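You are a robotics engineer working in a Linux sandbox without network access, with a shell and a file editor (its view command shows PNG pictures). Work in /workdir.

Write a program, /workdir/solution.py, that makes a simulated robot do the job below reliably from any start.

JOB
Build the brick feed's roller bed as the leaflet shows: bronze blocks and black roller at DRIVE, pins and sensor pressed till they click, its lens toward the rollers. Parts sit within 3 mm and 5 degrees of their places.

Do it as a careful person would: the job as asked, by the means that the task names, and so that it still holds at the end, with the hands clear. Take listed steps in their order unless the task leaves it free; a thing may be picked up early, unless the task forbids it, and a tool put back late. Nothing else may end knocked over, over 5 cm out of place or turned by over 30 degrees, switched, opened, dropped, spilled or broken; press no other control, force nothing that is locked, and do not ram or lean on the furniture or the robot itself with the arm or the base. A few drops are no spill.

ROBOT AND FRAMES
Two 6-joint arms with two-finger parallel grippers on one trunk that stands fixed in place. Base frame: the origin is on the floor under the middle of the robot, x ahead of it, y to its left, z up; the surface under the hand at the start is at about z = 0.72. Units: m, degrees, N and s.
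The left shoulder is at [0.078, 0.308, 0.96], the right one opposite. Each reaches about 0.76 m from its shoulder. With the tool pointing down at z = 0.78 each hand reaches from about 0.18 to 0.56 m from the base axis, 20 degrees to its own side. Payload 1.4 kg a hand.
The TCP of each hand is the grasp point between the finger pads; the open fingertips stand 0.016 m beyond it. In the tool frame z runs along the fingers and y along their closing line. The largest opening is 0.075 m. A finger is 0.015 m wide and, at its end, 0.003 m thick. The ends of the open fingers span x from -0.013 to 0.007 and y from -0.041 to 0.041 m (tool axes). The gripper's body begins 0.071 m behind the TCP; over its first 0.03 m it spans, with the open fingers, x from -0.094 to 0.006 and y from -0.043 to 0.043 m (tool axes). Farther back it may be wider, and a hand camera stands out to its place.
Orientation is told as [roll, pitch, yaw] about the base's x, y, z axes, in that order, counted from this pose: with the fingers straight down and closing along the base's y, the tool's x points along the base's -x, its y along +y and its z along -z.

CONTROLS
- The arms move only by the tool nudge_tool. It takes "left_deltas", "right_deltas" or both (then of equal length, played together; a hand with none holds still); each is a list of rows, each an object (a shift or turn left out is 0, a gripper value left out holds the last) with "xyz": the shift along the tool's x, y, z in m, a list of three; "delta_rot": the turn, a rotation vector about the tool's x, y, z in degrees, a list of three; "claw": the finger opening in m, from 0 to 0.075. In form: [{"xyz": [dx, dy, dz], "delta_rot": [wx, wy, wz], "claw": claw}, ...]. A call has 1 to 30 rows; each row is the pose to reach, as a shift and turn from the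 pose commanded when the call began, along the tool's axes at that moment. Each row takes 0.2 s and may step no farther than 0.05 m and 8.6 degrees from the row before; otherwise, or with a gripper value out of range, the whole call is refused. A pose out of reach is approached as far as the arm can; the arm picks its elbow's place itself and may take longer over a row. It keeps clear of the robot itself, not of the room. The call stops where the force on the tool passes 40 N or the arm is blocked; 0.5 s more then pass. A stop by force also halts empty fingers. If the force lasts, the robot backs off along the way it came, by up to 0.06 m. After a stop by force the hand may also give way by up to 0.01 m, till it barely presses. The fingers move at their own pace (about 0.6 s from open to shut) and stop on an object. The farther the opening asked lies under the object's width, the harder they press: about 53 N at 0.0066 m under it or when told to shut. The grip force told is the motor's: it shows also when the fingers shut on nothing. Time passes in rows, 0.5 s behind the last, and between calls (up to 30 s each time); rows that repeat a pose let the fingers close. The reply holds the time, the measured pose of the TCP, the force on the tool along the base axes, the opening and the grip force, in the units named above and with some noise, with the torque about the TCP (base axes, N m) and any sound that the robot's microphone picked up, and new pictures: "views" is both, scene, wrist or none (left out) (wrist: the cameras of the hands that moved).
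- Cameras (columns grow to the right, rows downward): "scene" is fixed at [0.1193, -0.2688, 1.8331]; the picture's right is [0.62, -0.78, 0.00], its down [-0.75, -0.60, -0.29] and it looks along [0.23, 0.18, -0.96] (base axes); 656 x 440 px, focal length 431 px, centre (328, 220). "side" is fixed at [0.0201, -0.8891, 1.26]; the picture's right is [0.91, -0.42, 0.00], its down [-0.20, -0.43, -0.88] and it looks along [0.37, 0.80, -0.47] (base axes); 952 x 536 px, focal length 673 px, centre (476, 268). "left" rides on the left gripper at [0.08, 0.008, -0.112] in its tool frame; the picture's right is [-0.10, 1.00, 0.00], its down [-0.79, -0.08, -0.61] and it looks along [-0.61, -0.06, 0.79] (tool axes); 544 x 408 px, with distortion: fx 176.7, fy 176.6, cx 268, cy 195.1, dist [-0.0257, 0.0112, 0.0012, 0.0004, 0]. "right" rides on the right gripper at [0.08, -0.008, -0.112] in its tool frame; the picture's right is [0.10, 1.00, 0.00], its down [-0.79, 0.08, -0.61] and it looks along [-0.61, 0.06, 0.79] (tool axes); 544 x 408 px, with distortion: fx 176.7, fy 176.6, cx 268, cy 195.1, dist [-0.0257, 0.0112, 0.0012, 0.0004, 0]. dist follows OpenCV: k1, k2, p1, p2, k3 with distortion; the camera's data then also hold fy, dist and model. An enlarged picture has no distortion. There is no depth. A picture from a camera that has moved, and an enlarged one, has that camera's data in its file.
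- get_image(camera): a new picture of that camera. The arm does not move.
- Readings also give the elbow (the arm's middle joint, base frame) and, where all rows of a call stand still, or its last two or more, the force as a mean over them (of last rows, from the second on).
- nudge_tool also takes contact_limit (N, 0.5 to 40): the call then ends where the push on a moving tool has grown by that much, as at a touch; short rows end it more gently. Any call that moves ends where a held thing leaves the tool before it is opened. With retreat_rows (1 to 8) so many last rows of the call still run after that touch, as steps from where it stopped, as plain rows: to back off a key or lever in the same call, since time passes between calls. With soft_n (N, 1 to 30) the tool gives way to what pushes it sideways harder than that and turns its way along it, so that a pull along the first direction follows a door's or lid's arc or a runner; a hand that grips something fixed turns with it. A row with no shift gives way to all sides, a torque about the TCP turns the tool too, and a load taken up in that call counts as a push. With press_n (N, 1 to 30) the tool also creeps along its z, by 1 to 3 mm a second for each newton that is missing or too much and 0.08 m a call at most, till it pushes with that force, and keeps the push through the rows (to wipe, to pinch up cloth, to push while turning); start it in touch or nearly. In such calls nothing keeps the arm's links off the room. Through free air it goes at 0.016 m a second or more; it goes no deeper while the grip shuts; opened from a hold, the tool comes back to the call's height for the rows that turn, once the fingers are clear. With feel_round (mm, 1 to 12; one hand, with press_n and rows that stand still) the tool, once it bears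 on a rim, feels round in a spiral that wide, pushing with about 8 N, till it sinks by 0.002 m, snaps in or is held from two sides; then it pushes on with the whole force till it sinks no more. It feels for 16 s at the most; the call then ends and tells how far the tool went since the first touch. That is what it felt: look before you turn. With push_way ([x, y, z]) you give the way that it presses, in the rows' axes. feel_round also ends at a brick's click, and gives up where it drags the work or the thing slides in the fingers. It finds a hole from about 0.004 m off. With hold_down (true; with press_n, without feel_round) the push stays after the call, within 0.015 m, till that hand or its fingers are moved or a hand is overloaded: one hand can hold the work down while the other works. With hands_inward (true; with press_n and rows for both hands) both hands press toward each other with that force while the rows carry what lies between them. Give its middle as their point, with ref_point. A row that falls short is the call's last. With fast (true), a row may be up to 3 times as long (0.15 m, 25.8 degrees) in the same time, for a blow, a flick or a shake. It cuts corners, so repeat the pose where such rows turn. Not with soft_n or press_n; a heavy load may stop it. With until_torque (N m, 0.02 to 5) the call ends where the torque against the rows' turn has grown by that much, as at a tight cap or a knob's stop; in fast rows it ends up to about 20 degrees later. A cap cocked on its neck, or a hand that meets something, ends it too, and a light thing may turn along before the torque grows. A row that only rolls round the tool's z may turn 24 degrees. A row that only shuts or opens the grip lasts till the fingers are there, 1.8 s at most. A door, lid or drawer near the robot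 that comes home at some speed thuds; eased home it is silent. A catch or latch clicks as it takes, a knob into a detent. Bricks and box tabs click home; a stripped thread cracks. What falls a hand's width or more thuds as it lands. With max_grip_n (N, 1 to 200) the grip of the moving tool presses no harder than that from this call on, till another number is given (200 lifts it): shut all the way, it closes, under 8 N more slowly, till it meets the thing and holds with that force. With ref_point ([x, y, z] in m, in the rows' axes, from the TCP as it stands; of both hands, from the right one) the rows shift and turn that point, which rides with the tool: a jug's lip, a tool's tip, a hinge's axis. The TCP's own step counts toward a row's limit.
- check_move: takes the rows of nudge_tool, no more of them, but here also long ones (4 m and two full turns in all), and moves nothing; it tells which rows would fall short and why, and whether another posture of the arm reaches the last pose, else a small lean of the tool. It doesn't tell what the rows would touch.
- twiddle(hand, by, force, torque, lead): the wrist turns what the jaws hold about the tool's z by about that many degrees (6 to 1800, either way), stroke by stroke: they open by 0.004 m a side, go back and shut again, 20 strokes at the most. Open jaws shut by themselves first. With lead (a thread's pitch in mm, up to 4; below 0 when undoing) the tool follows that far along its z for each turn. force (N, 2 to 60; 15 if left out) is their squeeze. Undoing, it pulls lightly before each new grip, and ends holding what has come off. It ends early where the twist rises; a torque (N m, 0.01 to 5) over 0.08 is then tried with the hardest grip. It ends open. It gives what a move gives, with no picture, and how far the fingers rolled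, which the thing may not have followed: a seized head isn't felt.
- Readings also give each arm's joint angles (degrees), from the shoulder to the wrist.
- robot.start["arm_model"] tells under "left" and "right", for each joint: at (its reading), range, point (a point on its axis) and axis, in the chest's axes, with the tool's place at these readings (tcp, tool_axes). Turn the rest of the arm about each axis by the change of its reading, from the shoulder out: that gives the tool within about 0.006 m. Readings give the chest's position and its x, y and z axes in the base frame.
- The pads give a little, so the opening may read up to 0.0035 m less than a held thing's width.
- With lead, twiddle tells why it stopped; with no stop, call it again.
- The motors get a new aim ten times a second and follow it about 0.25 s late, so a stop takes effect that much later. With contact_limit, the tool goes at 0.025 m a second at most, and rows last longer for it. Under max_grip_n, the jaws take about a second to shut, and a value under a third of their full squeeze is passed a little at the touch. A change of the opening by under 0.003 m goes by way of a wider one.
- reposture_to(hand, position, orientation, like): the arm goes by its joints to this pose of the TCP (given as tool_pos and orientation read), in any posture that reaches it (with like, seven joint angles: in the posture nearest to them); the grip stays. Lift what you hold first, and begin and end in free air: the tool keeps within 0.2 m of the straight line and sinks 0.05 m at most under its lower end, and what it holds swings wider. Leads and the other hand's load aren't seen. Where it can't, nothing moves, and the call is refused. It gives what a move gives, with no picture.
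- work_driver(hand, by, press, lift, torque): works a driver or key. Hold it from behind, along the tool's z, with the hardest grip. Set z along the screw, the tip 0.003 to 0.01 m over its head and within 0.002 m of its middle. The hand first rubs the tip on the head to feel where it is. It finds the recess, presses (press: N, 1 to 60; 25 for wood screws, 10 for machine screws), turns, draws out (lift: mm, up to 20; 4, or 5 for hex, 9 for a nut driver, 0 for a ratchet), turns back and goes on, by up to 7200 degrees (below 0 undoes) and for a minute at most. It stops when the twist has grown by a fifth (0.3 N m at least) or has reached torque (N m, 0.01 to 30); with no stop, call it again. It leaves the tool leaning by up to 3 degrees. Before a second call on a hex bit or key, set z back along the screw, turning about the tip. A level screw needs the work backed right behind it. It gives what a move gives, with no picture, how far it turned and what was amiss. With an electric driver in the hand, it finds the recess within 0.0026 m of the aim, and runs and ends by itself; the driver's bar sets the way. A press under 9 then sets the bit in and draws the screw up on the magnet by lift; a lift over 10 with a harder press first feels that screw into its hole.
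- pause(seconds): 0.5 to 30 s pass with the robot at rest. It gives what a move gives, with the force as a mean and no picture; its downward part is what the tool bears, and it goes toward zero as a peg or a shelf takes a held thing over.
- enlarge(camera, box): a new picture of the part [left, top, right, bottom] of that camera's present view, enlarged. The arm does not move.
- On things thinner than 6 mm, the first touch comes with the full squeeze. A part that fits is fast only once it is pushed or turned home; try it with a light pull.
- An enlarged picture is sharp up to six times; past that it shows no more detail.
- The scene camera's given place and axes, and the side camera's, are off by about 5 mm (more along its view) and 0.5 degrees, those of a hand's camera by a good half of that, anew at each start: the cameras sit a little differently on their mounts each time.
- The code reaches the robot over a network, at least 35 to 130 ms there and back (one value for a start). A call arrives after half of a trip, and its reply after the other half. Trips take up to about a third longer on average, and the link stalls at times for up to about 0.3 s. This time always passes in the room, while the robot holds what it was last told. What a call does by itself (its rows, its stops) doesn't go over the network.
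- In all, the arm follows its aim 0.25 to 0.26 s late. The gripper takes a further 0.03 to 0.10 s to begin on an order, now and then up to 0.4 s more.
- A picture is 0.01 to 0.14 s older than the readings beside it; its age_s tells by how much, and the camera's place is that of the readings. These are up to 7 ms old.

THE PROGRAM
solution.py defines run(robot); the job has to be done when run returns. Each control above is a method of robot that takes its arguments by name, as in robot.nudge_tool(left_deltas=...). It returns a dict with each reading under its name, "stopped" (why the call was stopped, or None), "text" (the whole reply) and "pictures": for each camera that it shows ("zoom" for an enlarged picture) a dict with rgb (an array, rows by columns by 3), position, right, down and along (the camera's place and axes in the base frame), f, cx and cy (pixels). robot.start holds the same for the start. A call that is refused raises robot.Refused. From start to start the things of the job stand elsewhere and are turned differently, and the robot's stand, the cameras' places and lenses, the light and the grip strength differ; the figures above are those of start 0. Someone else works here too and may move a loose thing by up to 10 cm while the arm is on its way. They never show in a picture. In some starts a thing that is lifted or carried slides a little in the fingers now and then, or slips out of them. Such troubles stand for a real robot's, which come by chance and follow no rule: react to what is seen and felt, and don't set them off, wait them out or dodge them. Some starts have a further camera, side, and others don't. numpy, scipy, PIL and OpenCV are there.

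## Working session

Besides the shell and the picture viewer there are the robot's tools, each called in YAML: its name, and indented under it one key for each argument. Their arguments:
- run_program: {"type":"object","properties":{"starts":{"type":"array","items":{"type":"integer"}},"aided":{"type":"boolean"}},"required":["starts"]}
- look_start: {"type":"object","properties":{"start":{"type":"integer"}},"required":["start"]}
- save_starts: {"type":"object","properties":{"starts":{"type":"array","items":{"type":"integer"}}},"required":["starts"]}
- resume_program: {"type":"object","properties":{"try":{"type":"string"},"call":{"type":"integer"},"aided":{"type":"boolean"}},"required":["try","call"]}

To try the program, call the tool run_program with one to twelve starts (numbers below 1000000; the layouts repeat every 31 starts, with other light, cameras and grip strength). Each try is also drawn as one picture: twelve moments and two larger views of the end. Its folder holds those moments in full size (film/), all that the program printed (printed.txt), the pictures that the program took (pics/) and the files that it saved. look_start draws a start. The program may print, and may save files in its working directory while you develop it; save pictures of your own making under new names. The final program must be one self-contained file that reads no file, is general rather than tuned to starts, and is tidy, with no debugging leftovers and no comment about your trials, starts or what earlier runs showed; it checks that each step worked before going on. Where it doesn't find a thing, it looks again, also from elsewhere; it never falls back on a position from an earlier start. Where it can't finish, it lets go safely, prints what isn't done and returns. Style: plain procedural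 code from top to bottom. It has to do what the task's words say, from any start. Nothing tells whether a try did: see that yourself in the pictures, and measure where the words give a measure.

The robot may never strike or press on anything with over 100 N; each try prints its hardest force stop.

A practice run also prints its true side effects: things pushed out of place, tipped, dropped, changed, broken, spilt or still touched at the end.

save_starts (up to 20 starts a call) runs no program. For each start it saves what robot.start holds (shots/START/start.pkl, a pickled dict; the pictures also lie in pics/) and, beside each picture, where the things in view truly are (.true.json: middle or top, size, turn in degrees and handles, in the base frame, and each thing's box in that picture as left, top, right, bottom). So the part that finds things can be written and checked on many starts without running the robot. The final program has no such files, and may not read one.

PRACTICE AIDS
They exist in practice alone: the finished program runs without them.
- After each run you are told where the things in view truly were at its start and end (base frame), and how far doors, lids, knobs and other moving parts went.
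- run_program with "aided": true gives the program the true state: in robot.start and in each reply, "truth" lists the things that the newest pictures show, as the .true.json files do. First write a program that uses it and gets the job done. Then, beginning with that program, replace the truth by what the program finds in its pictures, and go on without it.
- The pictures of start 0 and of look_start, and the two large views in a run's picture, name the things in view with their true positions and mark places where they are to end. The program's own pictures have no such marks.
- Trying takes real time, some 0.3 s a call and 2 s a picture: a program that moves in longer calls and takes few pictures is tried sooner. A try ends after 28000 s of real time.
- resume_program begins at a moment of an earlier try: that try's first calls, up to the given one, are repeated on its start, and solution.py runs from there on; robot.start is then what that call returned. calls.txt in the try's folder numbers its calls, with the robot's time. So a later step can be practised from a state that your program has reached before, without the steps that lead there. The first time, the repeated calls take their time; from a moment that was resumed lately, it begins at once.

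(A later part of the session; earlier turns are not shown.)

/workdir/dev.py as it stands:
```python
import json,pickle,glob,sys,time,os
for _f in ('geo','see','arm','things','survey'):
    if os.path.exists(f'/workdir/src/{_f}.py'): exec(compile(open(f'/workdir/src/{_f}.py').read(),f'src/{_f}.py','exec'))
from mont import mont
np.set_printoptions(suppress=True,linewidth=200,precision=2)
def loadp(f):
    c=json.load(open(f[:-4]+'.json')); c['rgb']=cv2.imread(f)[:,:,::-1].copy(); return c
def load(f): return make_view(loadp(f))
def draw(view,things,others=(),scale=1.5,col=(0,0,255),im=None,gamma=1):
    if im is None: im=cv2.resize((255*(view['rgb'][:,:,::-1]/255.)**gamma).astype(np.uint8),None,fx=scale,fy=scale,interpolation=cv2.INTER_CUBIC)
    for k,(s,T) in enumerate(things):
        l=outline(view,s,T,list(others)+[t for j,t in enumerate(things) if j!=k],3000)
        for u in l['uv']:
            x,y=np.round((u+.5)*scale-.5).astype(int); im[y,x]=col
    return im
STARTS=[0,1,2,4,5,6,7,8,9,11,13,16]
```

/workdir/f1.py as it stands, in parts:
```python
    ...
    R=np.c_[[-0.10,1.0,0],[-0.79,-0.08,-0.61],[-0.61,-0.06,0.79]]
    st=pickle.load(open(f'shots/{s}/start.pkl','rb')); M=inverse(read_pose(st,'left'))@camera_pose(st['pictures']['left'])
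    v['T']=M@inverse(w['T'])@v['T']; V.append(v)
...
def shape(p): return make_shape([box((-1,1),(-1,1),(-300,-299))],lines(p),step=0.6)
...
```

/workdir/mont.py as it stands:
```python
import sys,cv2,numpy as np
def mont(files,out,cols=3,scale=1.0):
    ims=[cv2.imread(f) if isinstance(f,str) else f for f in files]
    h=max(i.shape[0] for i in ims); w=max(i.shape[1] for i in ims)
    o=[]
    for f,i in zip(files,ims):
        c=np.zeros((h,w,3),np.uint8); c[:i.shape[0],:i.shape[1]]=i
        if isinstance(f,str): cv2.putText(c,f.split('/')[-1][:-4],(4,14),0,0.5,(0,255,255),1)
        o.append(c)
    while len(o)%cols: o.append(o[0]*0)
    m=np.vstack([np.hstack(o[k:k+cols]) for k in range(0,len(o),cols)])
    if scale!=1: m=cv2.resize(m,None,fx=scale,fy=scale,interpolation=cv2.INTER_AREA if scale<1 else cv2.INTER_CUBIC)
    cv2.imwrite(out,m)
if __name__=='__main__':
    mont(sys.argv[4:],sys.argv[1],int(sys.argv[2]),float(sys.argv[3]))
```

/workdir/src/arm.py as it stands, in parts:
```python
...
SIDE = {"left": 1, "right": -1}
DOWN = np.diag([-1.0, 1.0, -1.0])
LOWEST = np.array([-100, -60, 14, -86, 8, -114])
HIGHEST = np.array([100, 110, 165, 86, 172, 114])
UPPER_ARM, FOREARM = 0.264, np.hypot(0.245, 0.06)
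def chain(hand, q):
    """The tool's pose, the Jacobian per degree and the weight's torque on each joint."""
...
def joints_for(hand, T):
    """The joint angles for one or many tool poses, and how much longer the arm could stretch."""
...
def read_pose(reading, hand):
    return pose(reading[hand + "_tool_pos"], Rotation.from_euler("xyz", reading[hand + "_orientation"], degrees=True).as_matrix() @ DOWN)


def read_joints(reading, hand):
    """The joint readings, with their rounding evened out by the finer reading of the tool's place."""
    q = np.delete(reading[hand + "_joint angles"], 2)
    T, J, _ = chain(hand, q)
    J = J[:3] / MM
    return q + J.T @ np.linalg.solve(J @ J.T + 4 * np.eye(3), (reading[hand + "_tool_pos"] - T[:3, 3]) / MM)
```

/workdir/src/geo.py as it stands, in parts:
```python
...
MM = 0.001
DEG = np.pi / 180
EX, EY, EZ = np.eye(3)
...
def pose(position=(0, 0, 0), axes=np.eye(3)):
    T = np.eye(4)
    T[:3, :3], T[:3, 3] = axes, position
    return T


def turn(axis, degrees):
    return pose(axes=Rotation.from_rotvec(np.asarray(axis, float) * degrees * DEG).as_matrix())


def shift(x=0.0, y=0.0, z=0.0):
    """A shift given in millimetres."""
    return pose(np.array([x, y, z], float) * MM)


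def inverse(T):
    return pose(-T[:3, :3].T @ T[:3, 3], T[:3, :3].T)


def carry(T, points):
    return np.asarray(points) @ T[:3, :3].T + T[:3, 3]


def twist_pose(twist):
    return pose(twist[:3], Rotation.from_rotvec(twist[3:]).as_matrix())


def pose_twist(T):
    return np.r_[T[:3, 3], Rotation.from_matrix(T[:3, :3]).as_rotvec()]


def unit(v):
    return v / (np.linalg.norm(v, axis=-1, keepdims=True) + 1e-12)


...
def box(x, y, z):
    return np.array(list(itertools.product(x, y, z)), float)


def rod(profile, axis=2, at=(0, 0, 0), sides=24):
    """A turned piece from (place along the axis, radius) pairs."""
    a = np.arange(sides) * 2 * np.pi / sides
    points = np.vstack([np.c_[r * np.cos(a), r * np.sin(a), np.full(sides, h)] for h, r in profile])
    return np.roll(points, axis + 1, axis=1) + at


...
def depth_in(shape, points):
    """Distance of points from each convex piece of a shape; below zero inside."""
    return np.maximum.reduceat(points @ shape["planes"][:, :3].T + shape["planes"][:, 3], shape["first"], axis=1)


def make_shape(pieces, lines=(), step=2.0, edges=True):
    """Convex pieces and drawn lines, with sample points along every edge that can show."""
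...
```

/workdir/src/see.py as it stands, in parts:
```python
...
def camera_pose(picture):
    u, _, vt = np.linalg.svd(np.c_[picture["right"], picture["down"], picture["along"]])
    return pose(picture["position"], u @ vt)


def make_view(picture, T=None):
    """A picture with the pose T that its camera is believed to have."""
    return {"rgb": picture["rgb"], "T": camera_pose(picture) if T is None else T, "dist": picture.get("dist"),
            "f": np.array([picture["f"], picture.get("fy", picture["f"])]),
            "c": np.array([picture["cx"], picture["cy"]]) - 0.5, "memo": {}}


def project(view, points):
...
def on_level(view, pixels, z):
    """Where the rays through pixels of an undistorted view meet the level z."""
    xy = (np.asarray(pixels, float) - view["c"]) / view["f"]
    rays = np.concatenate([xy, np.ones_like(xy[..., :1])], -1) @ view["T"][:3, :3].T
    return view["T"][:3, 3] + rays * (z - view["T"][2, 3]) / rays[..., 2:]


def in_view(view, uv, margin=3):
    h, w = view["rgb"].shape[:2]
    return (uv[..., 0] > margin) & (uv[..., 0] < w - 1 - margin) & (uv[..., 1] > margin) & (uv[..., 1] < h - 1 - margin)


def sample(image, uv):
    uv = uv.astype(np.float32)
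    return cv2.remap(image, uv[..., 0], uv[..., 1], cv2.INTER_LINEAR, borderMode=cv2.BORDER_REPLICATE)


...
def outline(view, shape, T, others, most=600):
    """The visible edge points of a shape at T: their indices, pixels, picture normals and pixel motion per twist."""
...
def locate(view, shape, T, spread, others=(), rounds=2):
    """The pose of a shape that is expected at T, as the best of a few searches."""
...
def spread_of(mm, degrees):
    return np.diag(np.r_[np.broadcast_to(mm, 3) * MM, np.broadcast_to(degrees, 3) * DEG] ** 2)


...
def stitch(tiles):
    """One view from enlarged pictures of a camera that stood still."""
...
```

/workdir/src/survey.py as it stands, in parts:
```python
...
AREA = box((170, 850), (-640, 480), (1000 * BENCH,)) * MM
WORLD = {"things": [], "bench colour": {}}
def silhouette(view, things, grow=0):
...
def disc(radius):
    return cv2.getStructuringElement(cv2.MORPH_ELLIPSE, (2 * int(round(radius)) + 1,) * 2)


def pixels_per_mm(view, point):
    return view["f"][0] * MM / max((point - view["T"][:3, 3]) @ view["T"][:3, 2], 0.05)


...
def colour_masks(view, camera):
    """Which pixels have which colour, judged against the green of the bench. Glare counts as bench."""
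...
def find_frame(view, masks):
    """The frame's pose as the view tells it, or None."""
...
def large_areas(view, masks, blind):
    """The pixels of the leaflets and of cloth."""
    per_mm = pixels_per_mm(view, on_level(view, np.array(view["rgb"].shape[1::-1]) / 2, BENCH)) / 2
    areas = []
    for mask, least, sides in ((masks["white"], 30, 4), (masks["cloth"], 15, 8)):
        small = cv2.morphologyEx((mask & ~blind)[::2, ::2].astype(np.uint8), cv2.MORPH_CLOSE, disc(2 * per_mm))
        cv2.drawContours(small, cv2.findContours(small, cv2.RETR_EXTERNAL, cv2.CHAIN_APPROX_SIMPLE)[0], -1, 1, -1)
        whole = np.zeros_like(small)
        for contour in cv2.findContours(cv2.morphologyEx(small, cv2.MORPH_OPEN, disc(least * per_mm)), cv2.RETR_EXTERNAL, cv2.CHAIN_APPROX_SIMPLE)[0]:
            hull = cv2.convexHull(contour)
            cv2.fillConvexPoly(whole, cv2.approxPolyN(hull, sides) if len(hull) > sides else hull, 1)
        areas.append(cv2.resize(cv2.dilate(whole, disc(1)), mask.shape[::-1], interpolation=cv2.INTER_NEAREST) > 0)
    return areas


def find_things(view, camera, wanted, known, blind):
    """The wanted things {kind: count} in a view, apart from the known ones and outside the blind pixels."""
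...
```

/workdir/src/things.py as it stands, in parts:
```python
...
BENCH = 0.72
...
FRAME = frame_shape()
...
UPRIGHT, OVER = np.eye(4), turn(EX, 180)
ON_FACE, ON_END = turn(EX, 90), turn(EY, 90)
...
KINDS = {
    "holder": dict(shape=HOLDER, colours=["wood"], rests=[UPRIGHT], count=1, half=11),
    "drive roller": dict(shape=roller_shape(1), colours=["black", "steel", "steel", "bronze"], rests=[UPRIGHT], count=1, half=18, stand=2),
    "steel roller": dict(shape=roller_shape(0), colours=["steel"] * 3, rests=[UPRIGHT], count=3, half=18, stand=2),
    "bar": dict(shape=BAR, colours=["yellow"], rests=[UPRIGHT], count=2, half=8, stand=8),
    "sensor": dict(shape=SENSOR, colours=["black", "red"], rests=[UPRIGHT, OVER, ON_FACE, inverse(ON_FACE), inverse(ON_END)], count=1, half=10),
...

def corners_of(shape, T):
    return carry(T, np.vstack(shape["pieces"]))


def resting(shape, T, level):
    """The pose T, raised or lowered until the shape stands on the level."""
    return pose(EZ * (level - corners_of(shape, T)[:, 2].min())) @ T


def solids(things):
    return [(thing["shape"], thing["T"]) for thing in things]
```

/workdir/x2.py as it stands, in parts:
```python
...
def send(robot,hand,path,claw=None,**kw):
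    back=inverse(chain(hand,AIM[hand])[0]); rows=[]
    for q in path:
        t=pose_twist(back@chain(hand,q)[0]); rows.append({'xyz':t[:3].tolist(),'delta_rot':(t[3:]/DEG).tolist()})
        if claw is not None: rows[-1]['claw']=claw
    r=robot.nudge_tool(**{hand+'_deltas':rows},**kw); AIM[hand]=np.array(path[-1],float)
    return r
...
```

```bash
cd /workdir; cat > src/room.py <<'E'


# ------------------------------------------------------------------ the hand's shape and the room it has

FINGER = [np.array([(x, y, z) for z, far, thick in rows for x in (7, far) for y in (0.5, 0.5 + thick)], float)
          for rows in (((16, -6, 2.7), (-11.5, -35, 7.5)), ((-11.5, -35, 7.5), (-32, -55, 16)), ((-32, -55, 16), (-47, -100, 23), (-66, -100, 25)))]
PALM = [box((-104, 14), (-54, 54), (-94, -62)), rod([(-205, 42), (-94, 42)], at=(-44, 0, 0), sides=10),
        box((-135, -44), (-45, 45), (-215, -135)), box((0, 80), (-14, 14), (-135, -112))]
CAMERA = carry(turn(EY, -38), box(*[(-15.5, 15.5)] * 3)) + (88, 0, -121)
GRID_CORNER, GRID_SIZE = np.array([0.0, -0.85]), (1000, 1700)
MARGINS = (0, 1.5, 3, 5, 8)


def skin(piece, spacing):
    """Points on the edges and faces of a convex piece, its corners first."""
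    rng, points = np.random.default_rng(0), [piece * MM, make_shape([piece], step=spacing)["points"]]
    for a, b, c in piece[ConvexHull(piece).simplices]:
        count = int(np.linalg.norm(np.cross(b - a, c - a)) / (5 * spacing ** 2))
        points.append(rng.dirichlet((1, 1, 1), count) @ np.array([a, b, c]) * MM)
    return np.vstack(points)


FINGER_SKIN = np.vstack([skin(piece, spacing) for piece, spacing in zip(FINGER, (4, 8, 14))])
BODY_SKIN = {hand: np.vstack([skin(piece, 22) for piece in PALM] + [skin(CAMERA + 8.5 * side * EY, 10)]) for hand, side in SIDE.items()}


def hand_points(hand, width):
    finger = FINGER_SKIN + EY * width / 2 * MM
    return np.vstack([finger, finger * (1, -1, 1), BODY_SKIN[hand]])


def fingers_shape(width):
    return make_shape([(piece + EY * width / 2) * (1, side, 1) for piece in FINGER for side in (-1, 1)], edges=False)


def cells_of(points):
    return np.clip(((points[..., :2] - GRID_CORNER) / MM).astype(np.int32), 0, np.array(GRID_SIZE, np.int32) - 1)


def stamp(heights, shape, T):
    """Raises a height map (millimetres over the bench) to the top of a shape."""
    back = inverse(T)
    for piece, planes in zip(shape["pieces"], np.split(shape["planes"], shape["first"][1:])):
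        cells = cells_of(carry(T, piece))
        window = tuple(slice(a, b + 1) for a, b in zip(cells.min(0), cells.max(0)))
        xy = (np.moveaxis(np.mgrid[window], 0, -1) + 0.5) * MM + GRID_CORNER
        a, b, c, d = (planes @ back).T
        level = -(xy[..., :1] * a + xy[..., 1:] * b + d) / np.where(np.abs(c) < 1e-6, 1e-6, c)
        top, bottom = level[..., c > -1e-6].min(-1), level[..., c <= -1e-6].max(-1)
        heights[window] = np.maximum(heights[window], np.where(top >= bottom, (top - BENCH) / MM, 0))


def obstacles(without=None):
    """Height maps of all that stands on the bench but one thing, grown by each of the margins."""
    heights = WORLD["ground"].copy()
    for thing in WORLD["things"]:
        if thing is not without:
            stamp(heights, thing["shape"], thing["T"])
    grown = [cv2.dilate(heights, disc(margin)) for margin in MARGINS]
    return np.stack([h + np.where(h > 0, margin / 2, 1.0) for h, margin in zip(grown, MARGINS)], -1).astype(np.float32)


def headroom(maps, poses, points):
    """For each pose and each margin, how many millimetres the points stay above the obstacles."""
    out = []
    for chunk in np.array_split(np.float32(poses), 1 + len(poses) * len(points) // 400000):
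        world = np.float32(points) @ chunk[:, :3, :3].transpose(0, 2, 1) + chunk[:, None, :3, 3]
        cells = cells_of(world)
        out.append((((world[..., 2:] - BENCH) / MM) - maps[cells[..., 0], cells[..., 1]]).min(1))
    return np.vstack(out)
E
cat > src/motion.py <<'E'


# ------------------------------------------------------------------ moving the arms

# Each arm has a model of where it truly is: six joint offsets, six more that hold only nearby, the sag of three
# joints under weight and the place of its foot. Every look at a known thing improves it.
ARMS = {}
FRICTION = np.array([0.15, 0.75, 0.45, 0.35, 0.22, 0.28])
NEARBY = np.array([0.3, 0.15, 0.15, 0.15, 0.25, 0.25])
PARKED = np.array([-80.0, 15, 110, 55, 90, 0])


class Mishap(Exception):
    """A step did not go as planned."""


def joint_terms(weight):
    return np.hstack([np.eye(6), np.eye(6), np.diag(weight)[:, 1:4]])


def true_pose(hand, q=None):
    arm = ARMS[hand]
    q = arm["q"] if q is None else q
    return pose(arm["model"][15:] * MM) @ chain(hand, q + joint_terms(chain(hand, q)[2]) @ arm["model"][:15])[0]


def joints_to(hand, T):
    """The joint readings at which the tool is truly at T, or as near as the joints go."""
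    model = ARMS[hand]["model"]
    q = true = joints_for(hand, pose(-model[15:] * MM) @ T)[0]
    for _ in range(2):
        q = true - joint_terms(chain(hand, q)[2]) @ model[:15]
    return np.clip(q, LOWEST + 1, HIGHEST - 1)


def take_reading(hand, reply):
    arm, q = ARMS[hand], read_joints(reply, hand)
    keep = np.exp(-np.abs(q - arm["q"]) / 20 - np.minimum(np.abs(q - arm["q"]), 0.5) * 0.4)
    fade = np.r_[np.ones(6), keep, np.ones(6)]
    arm["model"] *= fade
    arm["doubt"] = arm["doubt"] * np.outer(fade, fade) + np.diag(np.r_[np.zeros(6), NEARBY ** 2 * (1 - keep ** 2), np.zeros(6)])
    arm.update(q=q, read=read_pose(reply, hand), width=reply[hand + "_width"] / MM, force=np.array(reply[hand + "_force"]))


def command(robot, hand, q):
    """Sends an arm in free air to the joint angles q, which also settles what pose it is commanded to."""
    T = chain(hand, q)[0]
    angles = Rotation.from_matrix(T[:3, :3] @ DOWN).as_euler("xyz", degrees=True)
    take_reading(hand, robot.reposture_to(hand=hand, position=T[:3, 3].tolist(), orientation=angles.tolist(), like=np.insert(q, 2, 0).tolist()))
    ARMS[hand]["aim"] = q


def drive(robot, hand, path, claw=None, **options):
    """Plays a path of commanded joint angles. A stop is a mishap unless the options ask for one."""
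    arm = ARMS[hand]
    for first in range(0, len(path), 30):
        back, rows = inverse(chain(hand, arm["aim"])[0]), []
        for q in path[first:first + 30]:
            twist = pose_twist(back @ chain(hand, q)[0])
            rows.append({"xyz": twist[:3].tolist(), "delta_rot": (twist[3:] / DEG).tolist(), **({} if claw is None else {"claw": claw * MM})})
        reply = robot.nudge_tool(**{hand + "_deltas": rows}, **options)
        take_reading(hand, reply)
        arm["aim"] = arm["q"] if reply["stopped"] else q
        if reply["stopped"] and not options:
            raise Mishap(reply["stopped"])
    return reply


def between(hand, a, b, pace=1.0):
    """Rows from the joint angles a to b."""
    J = chain(hand, (a + b) / 2)[1]
    count = 1 + int(max(np.abs(J[:3] * (b - a)).sum(1).max() / 0.035, np.linalg.norm(J[3:] @ (b - a)) / DEG / 6, np.abs(b - a).max() / 5) / pace)
    return [a + (b - a) * (k + 1) / count for k in range(count)]


def straight(hand, a, b):
    """Joint angles along the straight way from the tool pose a to b."""
    twist = pose_twist(inverse(a) @ b)
    count = 1 + int(np.linalg.norm(twist[:3]) / 0.02)
    return [joints_to(hand, a @ twist_pose(twist * (k + 1) / count)) for k in range(count)]


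def follow(robot, hand, stops, pace=1.0, claw=None, **options):
    """Moves through joint readings, with the commands running ahead by the droop and the friction."""
    arm = ARMS[hand]
    path, before = [arm["aim"]], arm["q"]
    for q in stops:
        lead = FRICTION * np.clip((q - before) / 0.15, -1, 1)
        path += between(hand, path[-1], np.clip(q + arm["droop"] + lead, LOWEST, HIGHEST), pace)
        before = q
    start = arm["q"]
    reply = drive(robot, hand, path[1:] + path[-1:], claw, **options)
    if not reply["stopped"]:
        lag = arm["aim"] - arm["q"]
        moved = (np.abs(arm["q"] - start) > 0.1) & (np.abs(lead) >= FRICTION)
        arm["droop"] = np.where(moved, (arm["droop"] + lag - lead) / 2, np.clip(arm["droop"], lag - FRICTION, lag + FRICTION))
    return reply


def glide(robot, hand, T, pace=0.5, claw=None, **options):
    return follow(robot, hand, straight(hand, true_pose(hand), T), pace, claw, **options)


def settle(robot, hand, T, within=(1, 1, 1.5), tries=4):
    """Brings the tool to a pose close by, to within so many millimetres along the base's axes."""
    for _ in range(tries):
        miss = pose_twist(inverse(T) @ true_pose(hand))
        if np.all(np.abs(T[:3, :3] @ miss[:3]) < np.array(within) * MM) and np.linalg.norm(miss[3:]) < 1.2 * DEG:
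            return
        glide(robot, hand, T)


def raised(T, millimetres):
    return pose(EZ * millimetres * MM) @ T


def travel(robot, hand, T, claw=None):
    """Goes to a tool pose, as low as keeps the hand and its load well clear of everything."""
    arm, start = ARMS[hand], true_pose(hand)
    points = hand_points(hand, max(arm["width"], claw or 0))
    if arm["held"]:
        points = np.vstack([points, carry(arm["grip"], arm["held"]["shape"]["points"][::7])])
    maps = obstacles(arm["held"])
    for level in range(40, 320, 20):
        a, b = (raised(end, max(0, level - (end[2, 3] - BENCH) / MM)) for end in (start, T))
        qa, qb = joints_to(hand, a), joints_to(hand, b)
        if headroom(maps, np.array([true_pose(hand, q) for q in [qa] + between(hand, qa, qb, 0.5)]), points)[:, -1].min() > 14:
            break
    up, down = straight(hand, start, a), straight(hand, b, T)
    follow(robot, hand, up + [qa, qb, qb] + down, claw=claw)


def squeeze(robot, hand, claw, **options):
    drive(robot, hand, [ARMS[hand]["aim"]] * 3, claw, **options)


def park(robot, hand):
    if np.abs(ARMS[hand]["q"] - PARKED).max() > 6:
        travel(robot, hand, true_pose(hand, PARKED))


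# ------------------------------------------------------------------ looking with a hand's camera

TIPS = make_shape([box((-1, 1), (-1, 1), (-300, -299))], step=0.6, lines=[
    np.array([(-32, 38, -20), (-5.9, 38, 16), (6.9, 38, 16), (6.9, 40.6, 16), (6.9, 45.5, -11.5), (6.9, 51.1, -25)]) * (1, side, 1) for side in (-1, 1)])


def close_view(robot, hand, point, size):
    """An enlarged view of a hand's camera, about size millimetres wide at a point."""
    arm = ARMS[hand]
    wide = dict(arm["lens"], T=true_pose(hand) @ arm["mount"])
    full = np.array(wide["rgb"].shape[1::-1])
    half = full / 2 * np.clip(size * MM * wide["f"][0] / np.linalg.norm(point - wide["T"][:3, 3]) / full[0], 1 / 6, 0.6)
    middle = np.clip(project(wide, point), half, full - half)
    picture = robot.enlarge(camera=hand, box=[int(v) for v in (*(middle - half), *(middle + half))])["pictures"]["zoom"]
    return make_view(picture, wide["T"] @ inverse(arm["read"] @ arm["told mount"]) @ camera_pose(picture))


def sway(hand, T):
    """How the terms of an arm's model move a thing that its camera sees at T."""
    arm = ARMS[hand]
    _, J, weight = chain(hand, arm["q"])
    J = np.hstack([J @ joint_terms(weight), np.eye(6, 3) * MM])
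    lever = T[:3, 3] - true_pose(hand)[:3, 3]
    return np.vstack([T[:3, :3].T @ (J[:3] + np.cross(J[3:].T, lever).T), T[:3, :3].T @ J[3:]])


def in_the_way(hand, but):
    """What may hide a thing from a hand's camera."""
    arm, tool = ARMS[hand], true_pose(hand)
    if arm["held"]:
        arm["held"]["T"] = tool @ arm["grip"]
    return solids(thing for thing in WORLD["things"] if thing is not but) + [(fingers_shape(arm["width"] - 1.5), tool)]


def sight(hand, view, thing, spread, least=0.6):
    """Finds a thing in a view of a hand's camera and corrects both its pose and the arm's model. False if it isn't there."""
    arm, T = ARMS[hand], thing["T"]
    H = sway(hand, T)
    whole = H @ arm["doubt"] @ H.T + spread
    seen, cover, share = locate(view, thing["shape"], T, whole, in_the_way(hand, thing))
    if share < least:
        return False
    gain, before = arm["doubt"] @ H.T @ np.linalg.inv(whole), true_pose(hand)
    arm["model"] -= gain @ pose_twist(inverse(T) @ seen)
    arm["doubt"] -= gain @ (whole - cover) @ gain.T
    moved = true_pose(hand) @ inverse(before)
    view["T"] = moved @ view["T"]
    if thing["kind"] != "frame":
        thing["T"] = moved @ seen
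    return True


def wake(robot, hand):
    """Parks an arm and finds how its camera sits, by the open fingertips in its view."""
    q = read_joints(robot.start, hand)
    doubt = np.diag(np.r_[np.full(6, 2.0), NEARBY, np.full(3, 0.08), np.full(3, 10.0)] ** 2)
    arm = ARMS[hand] = {"q": q, "droop": np.zeros(6), "model": np.zeros(18), "doubt": doubt, "held": None}
    command(robot, hand, np.r_[-10, PARKED[1:]])
    picture = drive(robot, hand, [arm["aim"]] * 4, 75, views="wrist")["pictures"][hand]
    arm["lens"] = make_view(picture)
    arm["mount"] = arm["told mount"] = inverse(arm["read"]) @ camera_pose(picture)
    tool = true_pose(hand)
    seen, _, share = locate(close_view(robot, hand, tool[:3, 3], 125), TIPS, tool, spread_of(3, 0.25), rounds=4)
    if share > 0.5:
        arm["mount"] = inverse(seen) @ tool @ arm["mount"]
    drive(robot, hand, between(hand, arm["aim"], PARKED))
E
cat > t2.py <<'E'
exec(open('dev.py').read())
for f in ('room','motion'): exec(open(f'src/{f}.py').read())
print(len(hand_points('left',30)),len(FINGER_SKIN))
for q in (PARKED,np.r_[-10,PARKED[1:]]): print(chain('left',q)[0][:3,3],chain('left',q)[0][:3,2])
st=pickle.load(open('shots/0/start.pkl','rb')); print(st['arm_model']['left'])
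E
python t2.py | cut -c1-900; python - <<'E'
import cv2
from mont import mont
mont([f'/workdir/shots/{s}/pics/000_scene.png' for s in (0,3,8,13)],'/workdir/pics/a.png',2)
E
```

```text
874 260
[0.11 0.58 0.88] [-0. -0. -1.]
[0.34 0.35 0.88] [-0. -0. -1.]
{'at': [-24.23, 5.66, 0.0, 97.13, 76.87, 90.7, -23.81], 'range': [[-148.0, 173.0], [-88.0, 118.0], [0.0, 0.0], [2.0, 175.0], [-88.0, 88.0], [2.0, 178.0], [-118.0, 118.0]], 'point': [[0.06, 0.3, -0.0409], [0.0782, 0.3082, 0.0], [0.0782, 0.3082, 0.0], [0.102, 0.3189, 0.2627], [0.332, 0.4224, 0.267], [0.3684, 0.4388, 0.1932], [0.3324, 0.4231, 0.1577]], 'axis': [[0.0, 0.0, -1.0], [-0.4104, 0.9119, 0.0], [0.0, 0.0, 0.0], [-0.4104, 0.9119, 0.0], [-0.4104, 0.9119, 0.0], [0.9119, 0.4104, 0.0059], [-0.0004, -0.0135, 0.9999]], 'slides': [False, False, False, False, False, False, False], 'tcp': [0.2884, 0.4245, 0.0267], 'tool_axes': [[-1.0, -0.0074, -0.0005], [-0.0074, 0.9999, 0.0135], [0.0004, 0.0135, -0.9999]]}
```

View /workdir/pics/a.png

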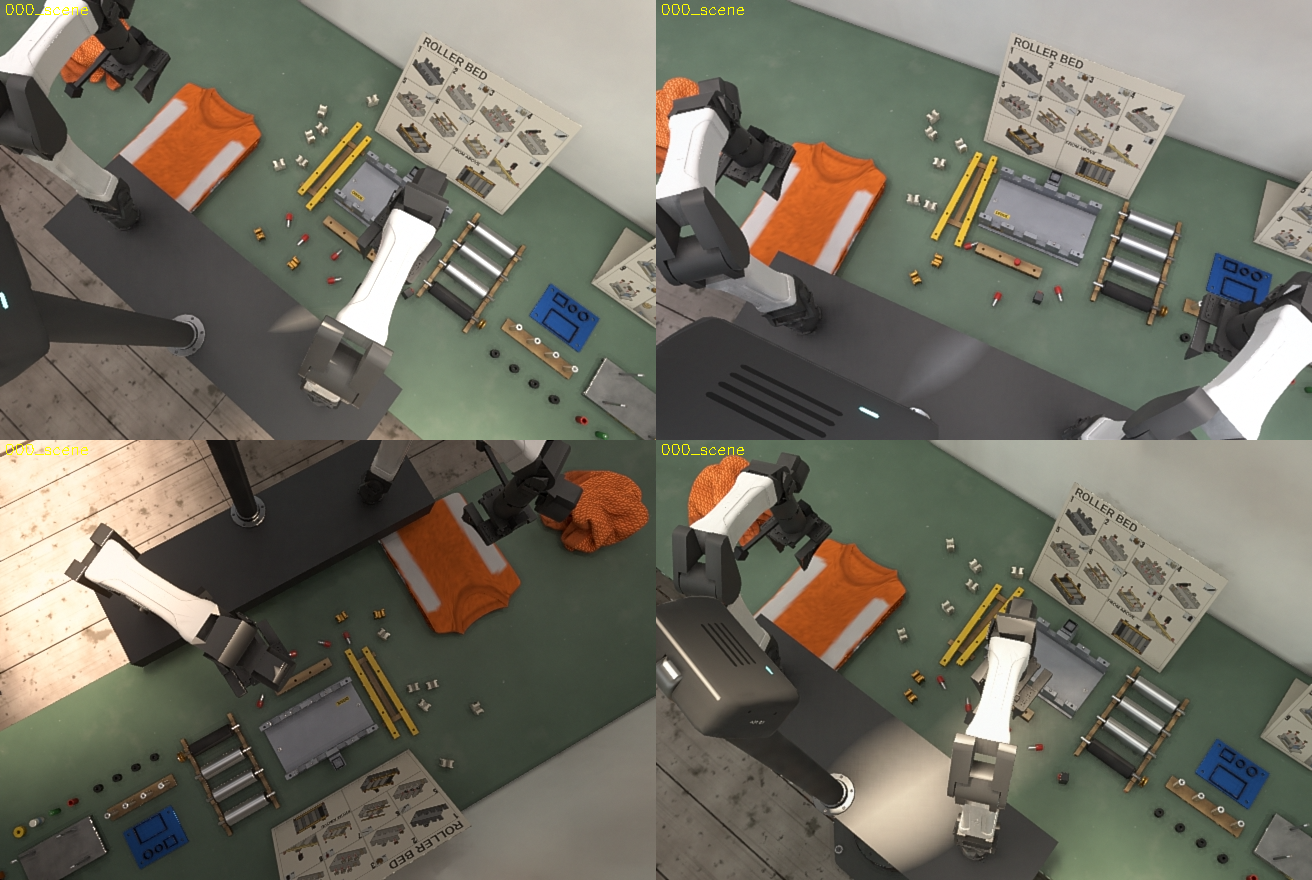

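```bash
cd /workdir; python - <<'E'
import re
s=open('src/survey.py').read()
s=s.replace('''            hull = cv2.convexHull(contour)
            cv2.fillConvexPoly(whole, cv2.approxPolyN(hull, sides) if len(hull) > sides else hull, 1)
''','''            hull = cv2.convexHull(contour)
            simple = [cv2.approxPolyN(hull, n) for n in range(sides, min(len(hull), 9))]
            cv2.fillConvexPoly(whole, next((p for p in simple if cv2.contourArea(p) < 1.03 * cv2.contourArea(hull)), hull), 1)
''')
open('src/survey.py','w').write(s)
s=open('src/motion.py').read()
s=s.replace('PARKED = np.array([-80.0, 15, 110, 55, 90, 0])','PARKED = np.array([-80.0, 4, 98, 78, 90, 0])')
s=s.replace('''def sight(hand, view, thing, spread, least=0.6):''','''def sight(hand, view, thing, spread, least=0.6, rounds=2):''').replace("whole, in_the_way(hand, thing))","whole, in_the_way(hand, thing), rounds)")
open('src/motion.py','w').write(s)
s=open('src/things.py').read()
s=s.replace('''def corners_of(''','''# How a kind can be held: the closing axis, the width there, and spots (place, how far the fingertips reach past it, cost).
BLOCK_SPOTS = [((0, 0, 9), 6, 0.05), ((0, 0, 6), 6, 0), ((0, 0, -6), 6, 0.1), ((0, 0, 0), 3, 0.15)]
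HOLDS = {
    "block": [(EX, 30, BLOCK_SPOTS), (EY, 18.5, BLOCK_SPOTS)],
    "roller": [(EY, 36, [((0, 0, 0), 9, 0), ((18, 0, 0), 9, 0.3), ((-18, 0, 0), 9, 0.3)])],
    "bar": [(EY, 16, [((x, 0, 0), depth, abs(x) / 150 + 0.1 * (depth < 3)) for x in (0, 20, -20, 60, -60) for depth in (4, 1.5)])],
    "pin": [(EY, 16, [((0, 0, 0), 5.5, 0), ((0, 0, 0), 3, 0.1), ((0, 0, 3), 3.5, 0.15)])],
    "sensor": [(EY, 20, [((0, 0, 9), 7, 0), ((0, 0, 13), 6, 0.1), ((0, 0, 0), 5, 0.15), ((0, 0, -10), 6, 0.1)])],
}


def family(name):
    return name.split()[-1]


def corners_of(''')
open('src/things.py','w').write(s)
E
cat > src/scene.py <<'E'


# ------------------------------------------------------------------ surveying the bench

def arm_pixels(view):
    """Where the arms and their platform stand in a view."""
    cube, pieces = box(*[(-1, 1)] * 3) * MM, [box((-200, 180), (-420, 420), (720, 865)) * MM]
    for hand, side in SIDE.items():
        q, tool = ARMS[hand]["q"] * DEG, true_pose(hand)
        out = np.array([np.cos(q[0]), -side * np.sin(q[0]), 0])
        shoulder = np.array([0.06, 0.3 * side, 0.96]) + 0.02 * out
        elbow = shoulder + UPPER_ARM * (np.sin(q[1]) * out + np.cos(q[1]) * EZ)
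        links = [shoulder - 0.1 * EZ, elbow, carry(tool, (-0.044, 0, -0.24)), carry(tool, (-0.044, 0, -0.06))]
        pieces += [np.vstack([a + 65 * cube, b + 65 * cube]) for a, b in zip(links, links[1:])]
        pieces += [carry(tool, np.vstack([box((-10, 10), (-50, 50), (20,)), CAMERA]) * MM)]
    return silhouette(view, [({"pieces": pieces}, np.eye(4))])


def map_ground(view, camera, blind):
    """A height map of all that a view shows beside the known things: wood, cloth, leaflets and other work."""
    masks, things = colour_masks(view, camera), WORLD["things"]
    paper, cloth = large_areas(view, masks, blind)
    xy = (np.moveaxis(np.mgrid[:GRID_SIZE[0] // 2, :GRID_SIZE[1] // 2], 0, -1) * 2 + 1) * MM + GRID_CORNER

    def shown(mask, height):
        uv = project(view, np.dstack([xy, BENCH + np.broadcast_to(height, xy.shape[:2]) * MM]))
        return (sample(mask.astype(np.uint8), uv) > 0) & in_view(view, uv)

    per_mm = pixels_per_mm(view, WORLD["frame"]["T"][:3, 3])
    rest = ~(masks["bench"] | blind | paper | cloth | silhouette(view, solids(things), 2.5 * per_mm)) & view["rgb"].any(2)
    wood = cv2.morphologyEx((rest & masks["wood"]).astype(np.uint8), cv2.MORPH_OPEN, disc(per_mm)) > 0
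    other = cv2.morphologyEx((rest & ~cv2.dilate(wood.astype(np.uint8), disc(3 * per_mm)).astype(bool)).astype(np.uint8), cv2.MORPH_OPEN, disc(4 * per_mm))
    low = WORLD.setdefault("bar stand", np.zeros(GRID_SIZE, np.float32))
    for thing in things:
        if thing["kind"] == "bar" and abs(thing["T"][2, 3] - BENCH - 13 * MM) < 3 * MM:
            stamp(low, make_shape([box((-135, 135), (-40, 40), (0, 1))], edges=False), thing["T"])
    heights = np.where(low[::2, ::2] > 0, 7.0 * shown(wood, 8), 20.0 * shown(wood, 16))
    for mask, height in ((other, 45), (cloth, 55)):
        heights = np.maximum(heights, height * (shown(mask, height / 3) | shown(mask, height)))
    for contour in cv2.findContours(paper.astype(np.uint8), cv2.RETR_EXTERNAL, cv2.CHAIN_APPROX_SIMPLE)[0]:
        corners = on_level(view, cv2.approxPolyDP(cv2.convexHull(contour), 3, True)[:, 0], BENCH)[:, :2]
        inward = (np.roll(corners, 1, 0) - corners) @ [[0, 1], [-1, 0]]
        inward *= np.sign(((corners.mean(0) - corners) * inward).sum(1))[:, None]
        front = np.argmax(inward[:, 0])
        slope = np.clip(1.7 * (xy - corners[front]) @ unit(inward[front]) / MM + 5, 0, 270)
        sheet = cv2.drawContours(np.zeros(paper.shape, np.uint8), [contour], 0, 1, -1)
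        heights = np.maximum(heights, slope * shown(sheet, slope))
    heights[xy[..., 0] < 0.18] = 145
    WORLD["unseen"] = shown(blind | ~view["rgb"].any(2), 20) | ~shown(np.ones_like(blind), 20)
    WORLD["ground"] = cv2.resize(heights.astype(np.float32), GRID_SIZE[::-1], interpolation=cv2.INTER_NEAREST)


def scene_view(robot):
    """A sharp view of the work area, put together from enlarged pictures of the scene camera."""
    wide = make_view(robot.start["pictures"]["scene"])
    full = np.array(wide["rgb"].shape[1::-1])
    hull = cv2.convexHull(project(wide, AREA).astype(np.float32))
    low, high, size = np.maximum(hull.min((0, 1)), 0), np.minimum(hull.max((0, 1)), full), full / 4
    tiles = []
    for index in np.ndindex(*np.ceil((high - low) / (size - 3)).astype(int)):
        a = np.clip(low + (size - 3) * index, 0, full - size)
        b = a + size
        if cv2.intersectConvexConvex(hull, np.float32([a, (b[0], a[1]), b, (a[0], b[1])]))[0] > 20:
            tiles.append(robot.enlarge(camera="scene", box=[int(v) for v in (*a, *b)])["pictures"]["zoom"])
    return stitch(tiles)


def survey(robot):
    """Finds the frame and every part that is not in its place yet."""
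    for hand in SIDE:
        park(robot, hand)
    view = scene_view(robot)
    if "frame" not in WORLD:
        seen = find_frame(view, colour_masks(view, "scene"))
        if seen is None:
            raise Mishap("the frame is not in view")
        level = pose((*seen[:2, 3], BENCH)) @ turn(EZ, np.arctan2(seen[1, 0], seen[0, 0]) / DEG)
        WORLD["frame"] = {"kind": "frame", "shape": FRAME, "T": level, "placed": True}
        WORLD["things"], WORLD["scene error"] = [WORLD["frame"]], level @ inverse(seen)
    view["T"] = WORLD["scene error"] @ view["T"]
    known, blind = [thing for thing in WORLD["things"] if thing.get("placed")], arm_pixels(view)
    wanted = {name: kind["count"] - sum(thing["kind"] == name for thing in known) for name, kind in KINDS.items()}
    WORLD["things"] = known + find_things(view, "scene", wanted, known, blind)
    map_ground(view, "scene", blind)


def calibrate(robot, hand):
    """Teaches an arm where it truly is by showing it the frame from several sides."""
    frame, foot = WORLD["frame"], np.array([0.06, 0.3 * SIDE[hand], BENCH])
    way = frame["T"][:3, 3] - foot
    further, seen = np.clip(np.linalg.norm(way) / MM - 560, -80, 60), 0
    for out, up, lean, roll, swing in ((340, 210, 0, 0, 0), (400, 160, 25, 35, -10), (300, 150, -10, -35, 10), (420, 140, 42, -15, 0)):
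        travel(robot, hand, pose(foot) @ turn(EZ, np.arctan2(way[1], way[0]) / DEG + swing) @ shift(out + further, 0, up)
               @ turn(EY, -lean) @ turn(EZ, roll) @ pose(axes=DOWN))
        seen += sight(hand, close_view(robot, hand, carry(frame["T"], 0.03 * EZ), 420), frame, spread_of(0.1, 0.02), rounds=3 if seen else 8)
    if seen < 2:
        raise Mishap(f"the {hand} hand's camera does not find the frame")
    ARMS[hand]["calibrated"] = True
E
cat > src/plan.py <<'E'


# ------------------------------------------------------------------ planning grasps

ANGLE_STEP = 5
TIGHT = np.array([np.inf, 1.6, 0.6, 0.25, 0.08, 0.0])
TILTS = {"block": 20, "sensor": 10, "pin": 20, "roller": 0, "bar": 0}
GRASPS = {}


def grasps_of(name):
    """Tool poses in the frame of a kind of part, each row turning round one closing axis, with their widths and costs."""
    if name not in GRASPS:
        rows = []
        for axis, width, spots in HOLDS[family(name)]:
            points = hand_points("left", width + 4)
            for y, (spot, depth, cost) in itertools.product((axis, -axis), spots):
                for angle in range(0, 360, ANGLE_STEP):
                    T = pose(np.array(spot) * MM, np.c_[np.cross(y, EZ), y, EZ]) @ turn(EY, angle) @ shift(z=depth - 16)
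                    rows.append((T, width, cost if depth_in(KINDS[name]["shape"], carry(T, points)).min() > MM else np.inf))
        GRASPS[name] = [np.array(column) for column in zip(*rows)]
    return GRASPS[name]


def tool_costs(hand, tools, widths, maps):
    """How awkward each tool pose is for an arm, and how many of the margins it keeps with the fingers that far apart."""
    model = ARMS[hand]["model"]
    costs, kept = np.full(len(tools), np.inf), np.zeros(len(tools), int)
    index = np.flatnonzero((tools[:, 2, 2] < -0.35) & (np.abs(tools[:, 2, 1]) < 0.65))
    q, spare = joints_for(hand, pose(-model[15:] * MM) @ tools[index])
    edge = np.minimum(q - model[:6] - LOWEST, HIGHEST - q + model[:6]).min(1)
    fine = (edge > 2) & (spare > 1.5 * MM)
    index, edge, spare = index[fine], edge[fine], spare[fine] / MM
    costs[index] = (0.3 * np.clip(1 - edge / 12, 0, 1) + 0.5 * np.clip(1 - spare / 12, 0, 1)
                    + 0.3 * (1 + tools[index, 2, 2]) + 1.5 * tools[index, 2, 1] ** 2)
    widths = np.broadcast_to(widths, len(tools))
    for width in np.unique(widths[index]):
        some, points = index[widths[index] == width], hand_points(hand, width)
        some = some[headroom(maps[..., :1], tools[some], points[::17])[:, 0] > 0]
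        kept[some] = (headroom(maps, tools[some], points) > 0).sum(1)
    return costs + TIGHT[kept], kept


def grasp_costs(name, poses, maps, wanted=True):
    """For each pose of a part, each hand and each grasp: what it costs to have the hand there."""
    grasps, widths, own = grasps_of(name)
    index = np.flatnonzero(np.isfinite(own) & wanted)
    tools = (np.array(poses)[:, None] @ grasps[index]).reshape(-1, 4, 4)
    costs = np.full((len(poses), 2, len(grasps)), np.inf, np.float32)
    for k, hand in enumerate(SIDE):
        costs[:, k, index] = tool_costs(hand, tools, np.tile(widths[index] + 6, len(poses)), maps)[0].reshape(len(poses), -1)
    return costs


def alike(name, T):
    """The poses in which a part looks the same as at T."""
    turns = {"block": [turn(EZ, a) for a in (0, 180)], "sensor": [UPRIGHT], "pin": [turn(EZ, a) for a in range(0, 360, 10)],
             "bar": [turn(EZ, a) @ turn(EX, b) for a in (0, 180) for b in (0, 180)],
             "roller": [turn(EZ, a) @ turn(EX, b) for a in (0, 180)[:1 + (name == "steel roller")] for b in range(0, 360, 10)]}
    return [T @ step for step in turns[family(name)]]


def release_poses(name, place):
    """The poses, with their costs, from which a part can be let into its place."""
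    rise = {"block": 18, "roller": 1, "bar": 1, "pin": 6, "sensor": 0}[family(name)]
    axis, tilts = {"bar": (EX, (0, 6, -6, 12, -12, 18, -18, 24, -24)), "pin": (EY, (0, 5, -5, 10, -10))}.get(name, (EX, (0,)))
    return [(raised(T @ turn(axis, tilt), rise + 0.14 * abs(tilt)), abs(tilt) / 25) for T in alike(name, place) for tilt in tilts]


def free_spots(maps, radius):
    """A spread of spots on the bench with room for a thing of that radius."""
    room = cv2.distanceTransform(((maps[::2, ::2, 0] <= 1) & ~WORLD["unseen"]).astype(np.uint8), cv2.DIST_L2, 3) * 2
    spots = np.stack(np.meshgrid(np.arange(0.24, 0.58, 0.01), np.arange(-0.42, 0.42, 0.01)), -1).reshape(-1, 2)
    room, chosen = np.minimum(room[tuple(cells_of(spots).T // 2)], radius + 35), []
    for k in np.argsort(np.linalg.norm(spots - (0.38, 0), axis=1) / MM / 40 - room):
        if room[k] > radius + 10 and all(np.linalg.norm(spots[k] - other) > 0.06 for other in chosen):
            chosen.append(spots[k])
    return chosen[:14]


def stopovers(name, maps, rests):
    """Poses on the bench in which a part can be put down to be taken anew."""
    shape = KINDS[name]["shape"]
    poses = np.array([resting(shape, pose((*spot, BENCH)) @ turn(EZ, yaw) @ rest, BENCH)
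                      for spot in free_spots(maps, min(shape["radius"] / MM, 22)) for yaw in range(0, 360, 15) for rest in rests])
    return poses[headroom(maps[..., -1:], raised(poses, 2), shape["points"][::5])[:, 0] > 0] if len(poses) else poses


def with_tilts(name, costs):
    """The costs of putting down, where a part may be let go a little tilted and right itself."""
    rows = costs.reshape(len(costs), -1, 360 // ANGLE_STEP)
    steps = range(-TILTS[family(name)] // ANGLE_STEP, TILTS[family(name)] // ANGLE_STEP + 1)
    return np.min([np.roll(rows, step, 2) + abs(step) * 0.1 for step in steps], 0).reshape(costs.shape)


def ways_on(name, places, maps, effort):
    """What it costs to finish from each grasp; with more effort also by way of stopovers, which come with their costs."""
    goals = [goal for place in places for goal in release_poses(name, place)]
    to_go = (grasp_costs(name, [T for T, _ in goals], maps) + np.array([cost for _, cost in goals])[:, None, None]).min(0)
    rests = {"pin": [ON_END], "block": KINDS[name]["rests"], "sensor": KINDS[name]["rests"]}.get(family(name), [UPRIGHT])
    poses = stopovers(name, maps, rests if effort > 1 else rests[:1]) if effort else []
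    if not len(poses):
        return to_go, [], []
    there = grasp_costs(name, poses, maps)
    putting, own = with_tilts(name, there), grasps_of(name)[2]
    for _ in range(3):
        onward = 1 + (there + to_go + own).min((1, 2))
        to_go = np.minimum(to_go, (putting + onward[:, None, None]).min(0))
    return to_go, poses, onward


def best_grasp(thing, to_go, hands=SIDE, near=None):
    """The cheapest way to take a thing: (cost, hand, tool pose, width, opening). With near, it stays close to that tool pose."""
    name, maps = thing["kind"], obstacles(thing)
    grasps, widths, own = grasps_of(name)
    askew = (0, 12, -12, 24, -24) if family(name) in ("block", "sensor") else (0, 15, -15) if name == "pin" else (0,)
    poses = np.array([pose(T[:3, 3]) @ turn(EZ, yaw) @ pose(axes=T[:3, :3]) for T in alike(name, thing["T"]) for yaw in askew])
    costs = grasp_costs(name, poses, maps, np.isfinite(to_go).any(0)) + to_go + own
    costs += np.tile(np.abs(askew) / 20, len(poses) // len(askew))[:, None, None]
    costs[:, [hand not in hands for hand in SIDE]] = np.inf
    if near is not None:
        agree = np.einsum("ij,pik,gkj->pg", near[:3, :3], poses[:, :3, :3], grasps[:, :3, :3], optimize=True)
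        costs += np.arccos(np.clip((agree - 1) / 2, -1, 1))[:, None] / DEG / 40
    p, k, g = np.unravel_index(costs.argmin(), costs.shape)
    hand, tool = list(SIDE)[k], poses[p] @ grasps[g]
    kept = tool_costs(hand, tool[None], widths[g] + 6, maps)[1][0]
    return float(costs.min()), hand, tool, widths[g], widths[g] + 6 + 1.3 * MARGINS[max(kept, 1) - 1]


def best_release(hand, goals, maps):
    """Of (pose, cost) goals for the held part, the cheapest one, with its whole cost."""
    arm = ARMS[hand]
    tools = np.array([T for T, _ in goals]) @ inverse(arm["grip"])
    costs = tool_costs(hand, tools, round(arm["width"]) + 7, maps)[0] + [cost for _, cost in goals]
    return int(costs.argmin()), float(costs.min())


def places_for(name):
    """Where the parts of a kind belong, the far side first."""
    slots = {"bronze block": (90,), "nylon block": (30, -30, -90)}.get(name, ())
    local = {"drive roller": [shift(0, 90, 44.4)], "steel roller": [shift(0, y, 44.4) for y in (30, -30, -90)],
             "bar": [shift(x, 0, 59) @ turn(EZ, 90) for x in (70, -70)], "sensor": [shift(102, 0, 67.5) @ turn(EZ, 180)],
             "pin": [shift(x, y, 72.6) for x in (70, -70) for y in (122, -122)]
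             }.get(name, [shift(x, y, 41) @ turn(EZ, 90) for x in (70, -70) for y in slots])
    return [WORLD["frame"]["T"] @ T for T in local]
E
cat > dev.py <<'E'
import json,pickle,glob,sys,time,os
for _f in ('geo','see','arm','things','survey','room','motion','scene','plan','job'):
    if os.path.exists(f'/workdir/src/{_f}.py'): exec(compile(open(f'/workdir/src/{_f}.py').read(),f'src/{_f}.py','exec'))
from mont import mont
np.set_printoptions(suppress=True,linewidth=200,precision=2)
def loadp(f):
    c=json.load(open(f[:-4]+'.json')); c['rgb']=cv2.imread(f)[:,:,::-1].copy(); return c
def load(f): return make_view(loadp(f))
def draw(view,things,others=(),scale=1.5,col=(0,0,255),im=None,gamma=1):
    if im is None: im=cv2.resize((255*(view['rgb'][:,:,::-1]/255.)**gamma).astype(np.uint8),None,fx=scale,fy=scale,interpolation=cv2.INTER_CUBIC)
    for k,(s,T) in enumerate(things):
        l=outline(view,s,T,list(others)+[t for j,t in enumerate(things) if j!=k],3000)
        for u in l['uv']:
            x,y=np.round((u+.5)*scale-.5).astype(int); im[y,x]=col
    return im
STARTS=[0,1,2,4,5,6,7,8,9,11,13,16]
def fake(s):
    "world from the stored survey of a start"
    WORLD.clear(); WORLD['bench colour']={}
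    v=pickle.load(open(f'/tmp/sv{s}.pkl','rb')); v['T'],F,th=pickle.load(open(f'/tmp/th{s}.pkl','rb'))
    for t in th: t['shape']=KINDS[t['kind']]['shape']
    WORLD['frame']={'kind':'frame','shape':FRAME,'T':F,'placed':True}; WORLD['things']=[WORLD['frame']]+th
    for h in SIDE: ARMS[h]={'q':np.array([-55.,15,95,70,90,0]),'model':np.zeros(18),'held':None}
    map_ground(v,'scene',arm_pixels(v)); return v
def hmap():
    h=obstacles()[150:900,150:1450,0]; return cv2.applyColorMap(np.clip(np.sqrt(h)*24,0,255).astype(np.uint8),cv2.COLORMAP_TURBO)[::-1,::-1]
E
export OMP_NUM_THREADS=1; python t.py 0 1 2 4 5 6 > /tmp/a.txt & python t.py 7 8 9 11 13 16; wait; cat /tmp/a.txt
cat > t2.py <<'E'
exec(open('dev.py').read())
ims=[]
for s in (0,4,8,16):
    t=time.time(); fake(s); t1=time.time(); ims.append(hmap()); print(t1-t,time.time()-t1)
mont(ims,'pics/a.png',2,0.55)
E
python t2.py
```

```text
7 4.3 20.8 s 20 h113 d126 s107 s102 s94 b139 b138 s133 p135 p130 p130 p129 b134 b132 n135 n135 n135 n132 n132 n131
     [1 1 1 1 1 1 1 1 6 2 1 4 1 2] [0, 89, 89, 0, 90] [20, 7, 7, 31, 7]
8 4.2 14.8 s 19 h140 d120 s130 s124 s120 b138 b137 s128 p135 p132 p123 p122 b128 b118 n135 n133 n132 n130 n128
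     [  0   1   0   0   0 -99 162   1   6   1   0   0   1   0] [0, 90, 90, 89, 89] [19, 7, 7, 7, 7]
9 3.8 18.6 s 20 h128 d130 s123 s106 s105 b140 b140 s127 p137 p136 p134 p132 b133 b128 n138 n137 n137 n136 n133 n131
     [1 1 1 1 1 1 1 0 6 1 2 1 1 1] [0, 90, 89, 90, 90] [19, 7, 7, 7, 7]
11 4.0 18.7 s 20 h117 d126 s132 s131 s128 b136 b135 s114 p135 p128 p127 p124 b128 b128 n137 n136 n136 n135 n133 n131
     [1 1 1 0 1 1 1 1 6 1 1 1 0 1] [0, 90, 0, 89, 88] [19, 7, 31, 7, 7]
13 3.6 29.5 s 19 h105 s127 s126 s124 b138 b138 s96 p138 p136 p133 p132 b123 b119 n136 n135 n134 n133 n133 n132
     [ 0  1  1  1  1  0  2  1 42  0  0  0  1  1] [88, 89, 88, 90, 89] [9, 7, 7, 7, 7]
16 3.6 19.3 s 20 h117 d123 s127 s121 s107 b139 b138 s120 p130 p126 p121 p111 b131 b126 n138 n134 n134 n134 n131 n129
     [1 1 1 1 1 1 1 2 6 1 1 1 1 1] [0, 90, 90, 90, 89] [19, 7, 7, 7, 7]
0 3.7 22.3 s 19 h118 d125 s122 s99 s85 b138 b125 p129 p125 p119 p114 b127 b126 n133 n132 n131 n127 n126 n126
     [1 1 0 0 1 1 1 2 6 5 1 1 2 1] [90, 88, 90, 90] [7, 7, 7, 7]
1 4.7 27.3 s 19 h112 d127 s115 s111 s106 b139 b139 p127 p126 p124 p117 b128 b121 n136 n134 n134 n132 n131 n127
     [1 1 0 1 1 1 1 0 5 2 1 2 1 0] [89, 90, 90, 90] [7, 7, 7, 7]
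2 4.1 22.0 s 20 h122 d126 s132 s113 s105 b138 b132 s125 p132 p130 p126 p121 b129 b119 n132 n132 n131 n130 n130 n127
     [0 1 1 1 1 1 1 0 6 1 1 1 2 2] [0, 89, 90, 90, 90] [20, 7, 7, 7, 7]
4 3.7 16.0 s 19 h120 d126 s129 s119 s106 b139 b135 s129 p132 p129 p119 b135 b129 n136 n136 n135 n135 n134 n132
     [0 1 0 1 1 0 1 1 5 1 2 2 1 1] [0, 89, 88, 89] [19, 7, 7, 7]
5 3.4 16.7 s 20 h139 d122 s123 s122 s103 b140 b139 s132 p139 p137 p133 p126 b137 b136 n138 n137 n136 n133 n133 n129
     [1 1 1 1 1 1 1 1 6 1 2 1 1 1] [1, 89, 90, 90, 89] [20, 7, 7, 7, 7]
6 3.6 20.6 s 20 h110 d127 s129 s112 s90 b138 b136 s124 p138 p135 p132 p122 b133 b125 n133 n133 n131 n128 n124 n113
     [1 1 1 1 1 1 1 1 6 4 1 1 3 3] [0, 89, 90, 89, 179] [19, 7, 7, 7, 8]
1.6200835704803467 0.15327978134155273
1.4917538166046143 0.23355865478515625
1.3740038871765137 0.1842479705810547
1.2115252017974854 0.17738699913024902
```

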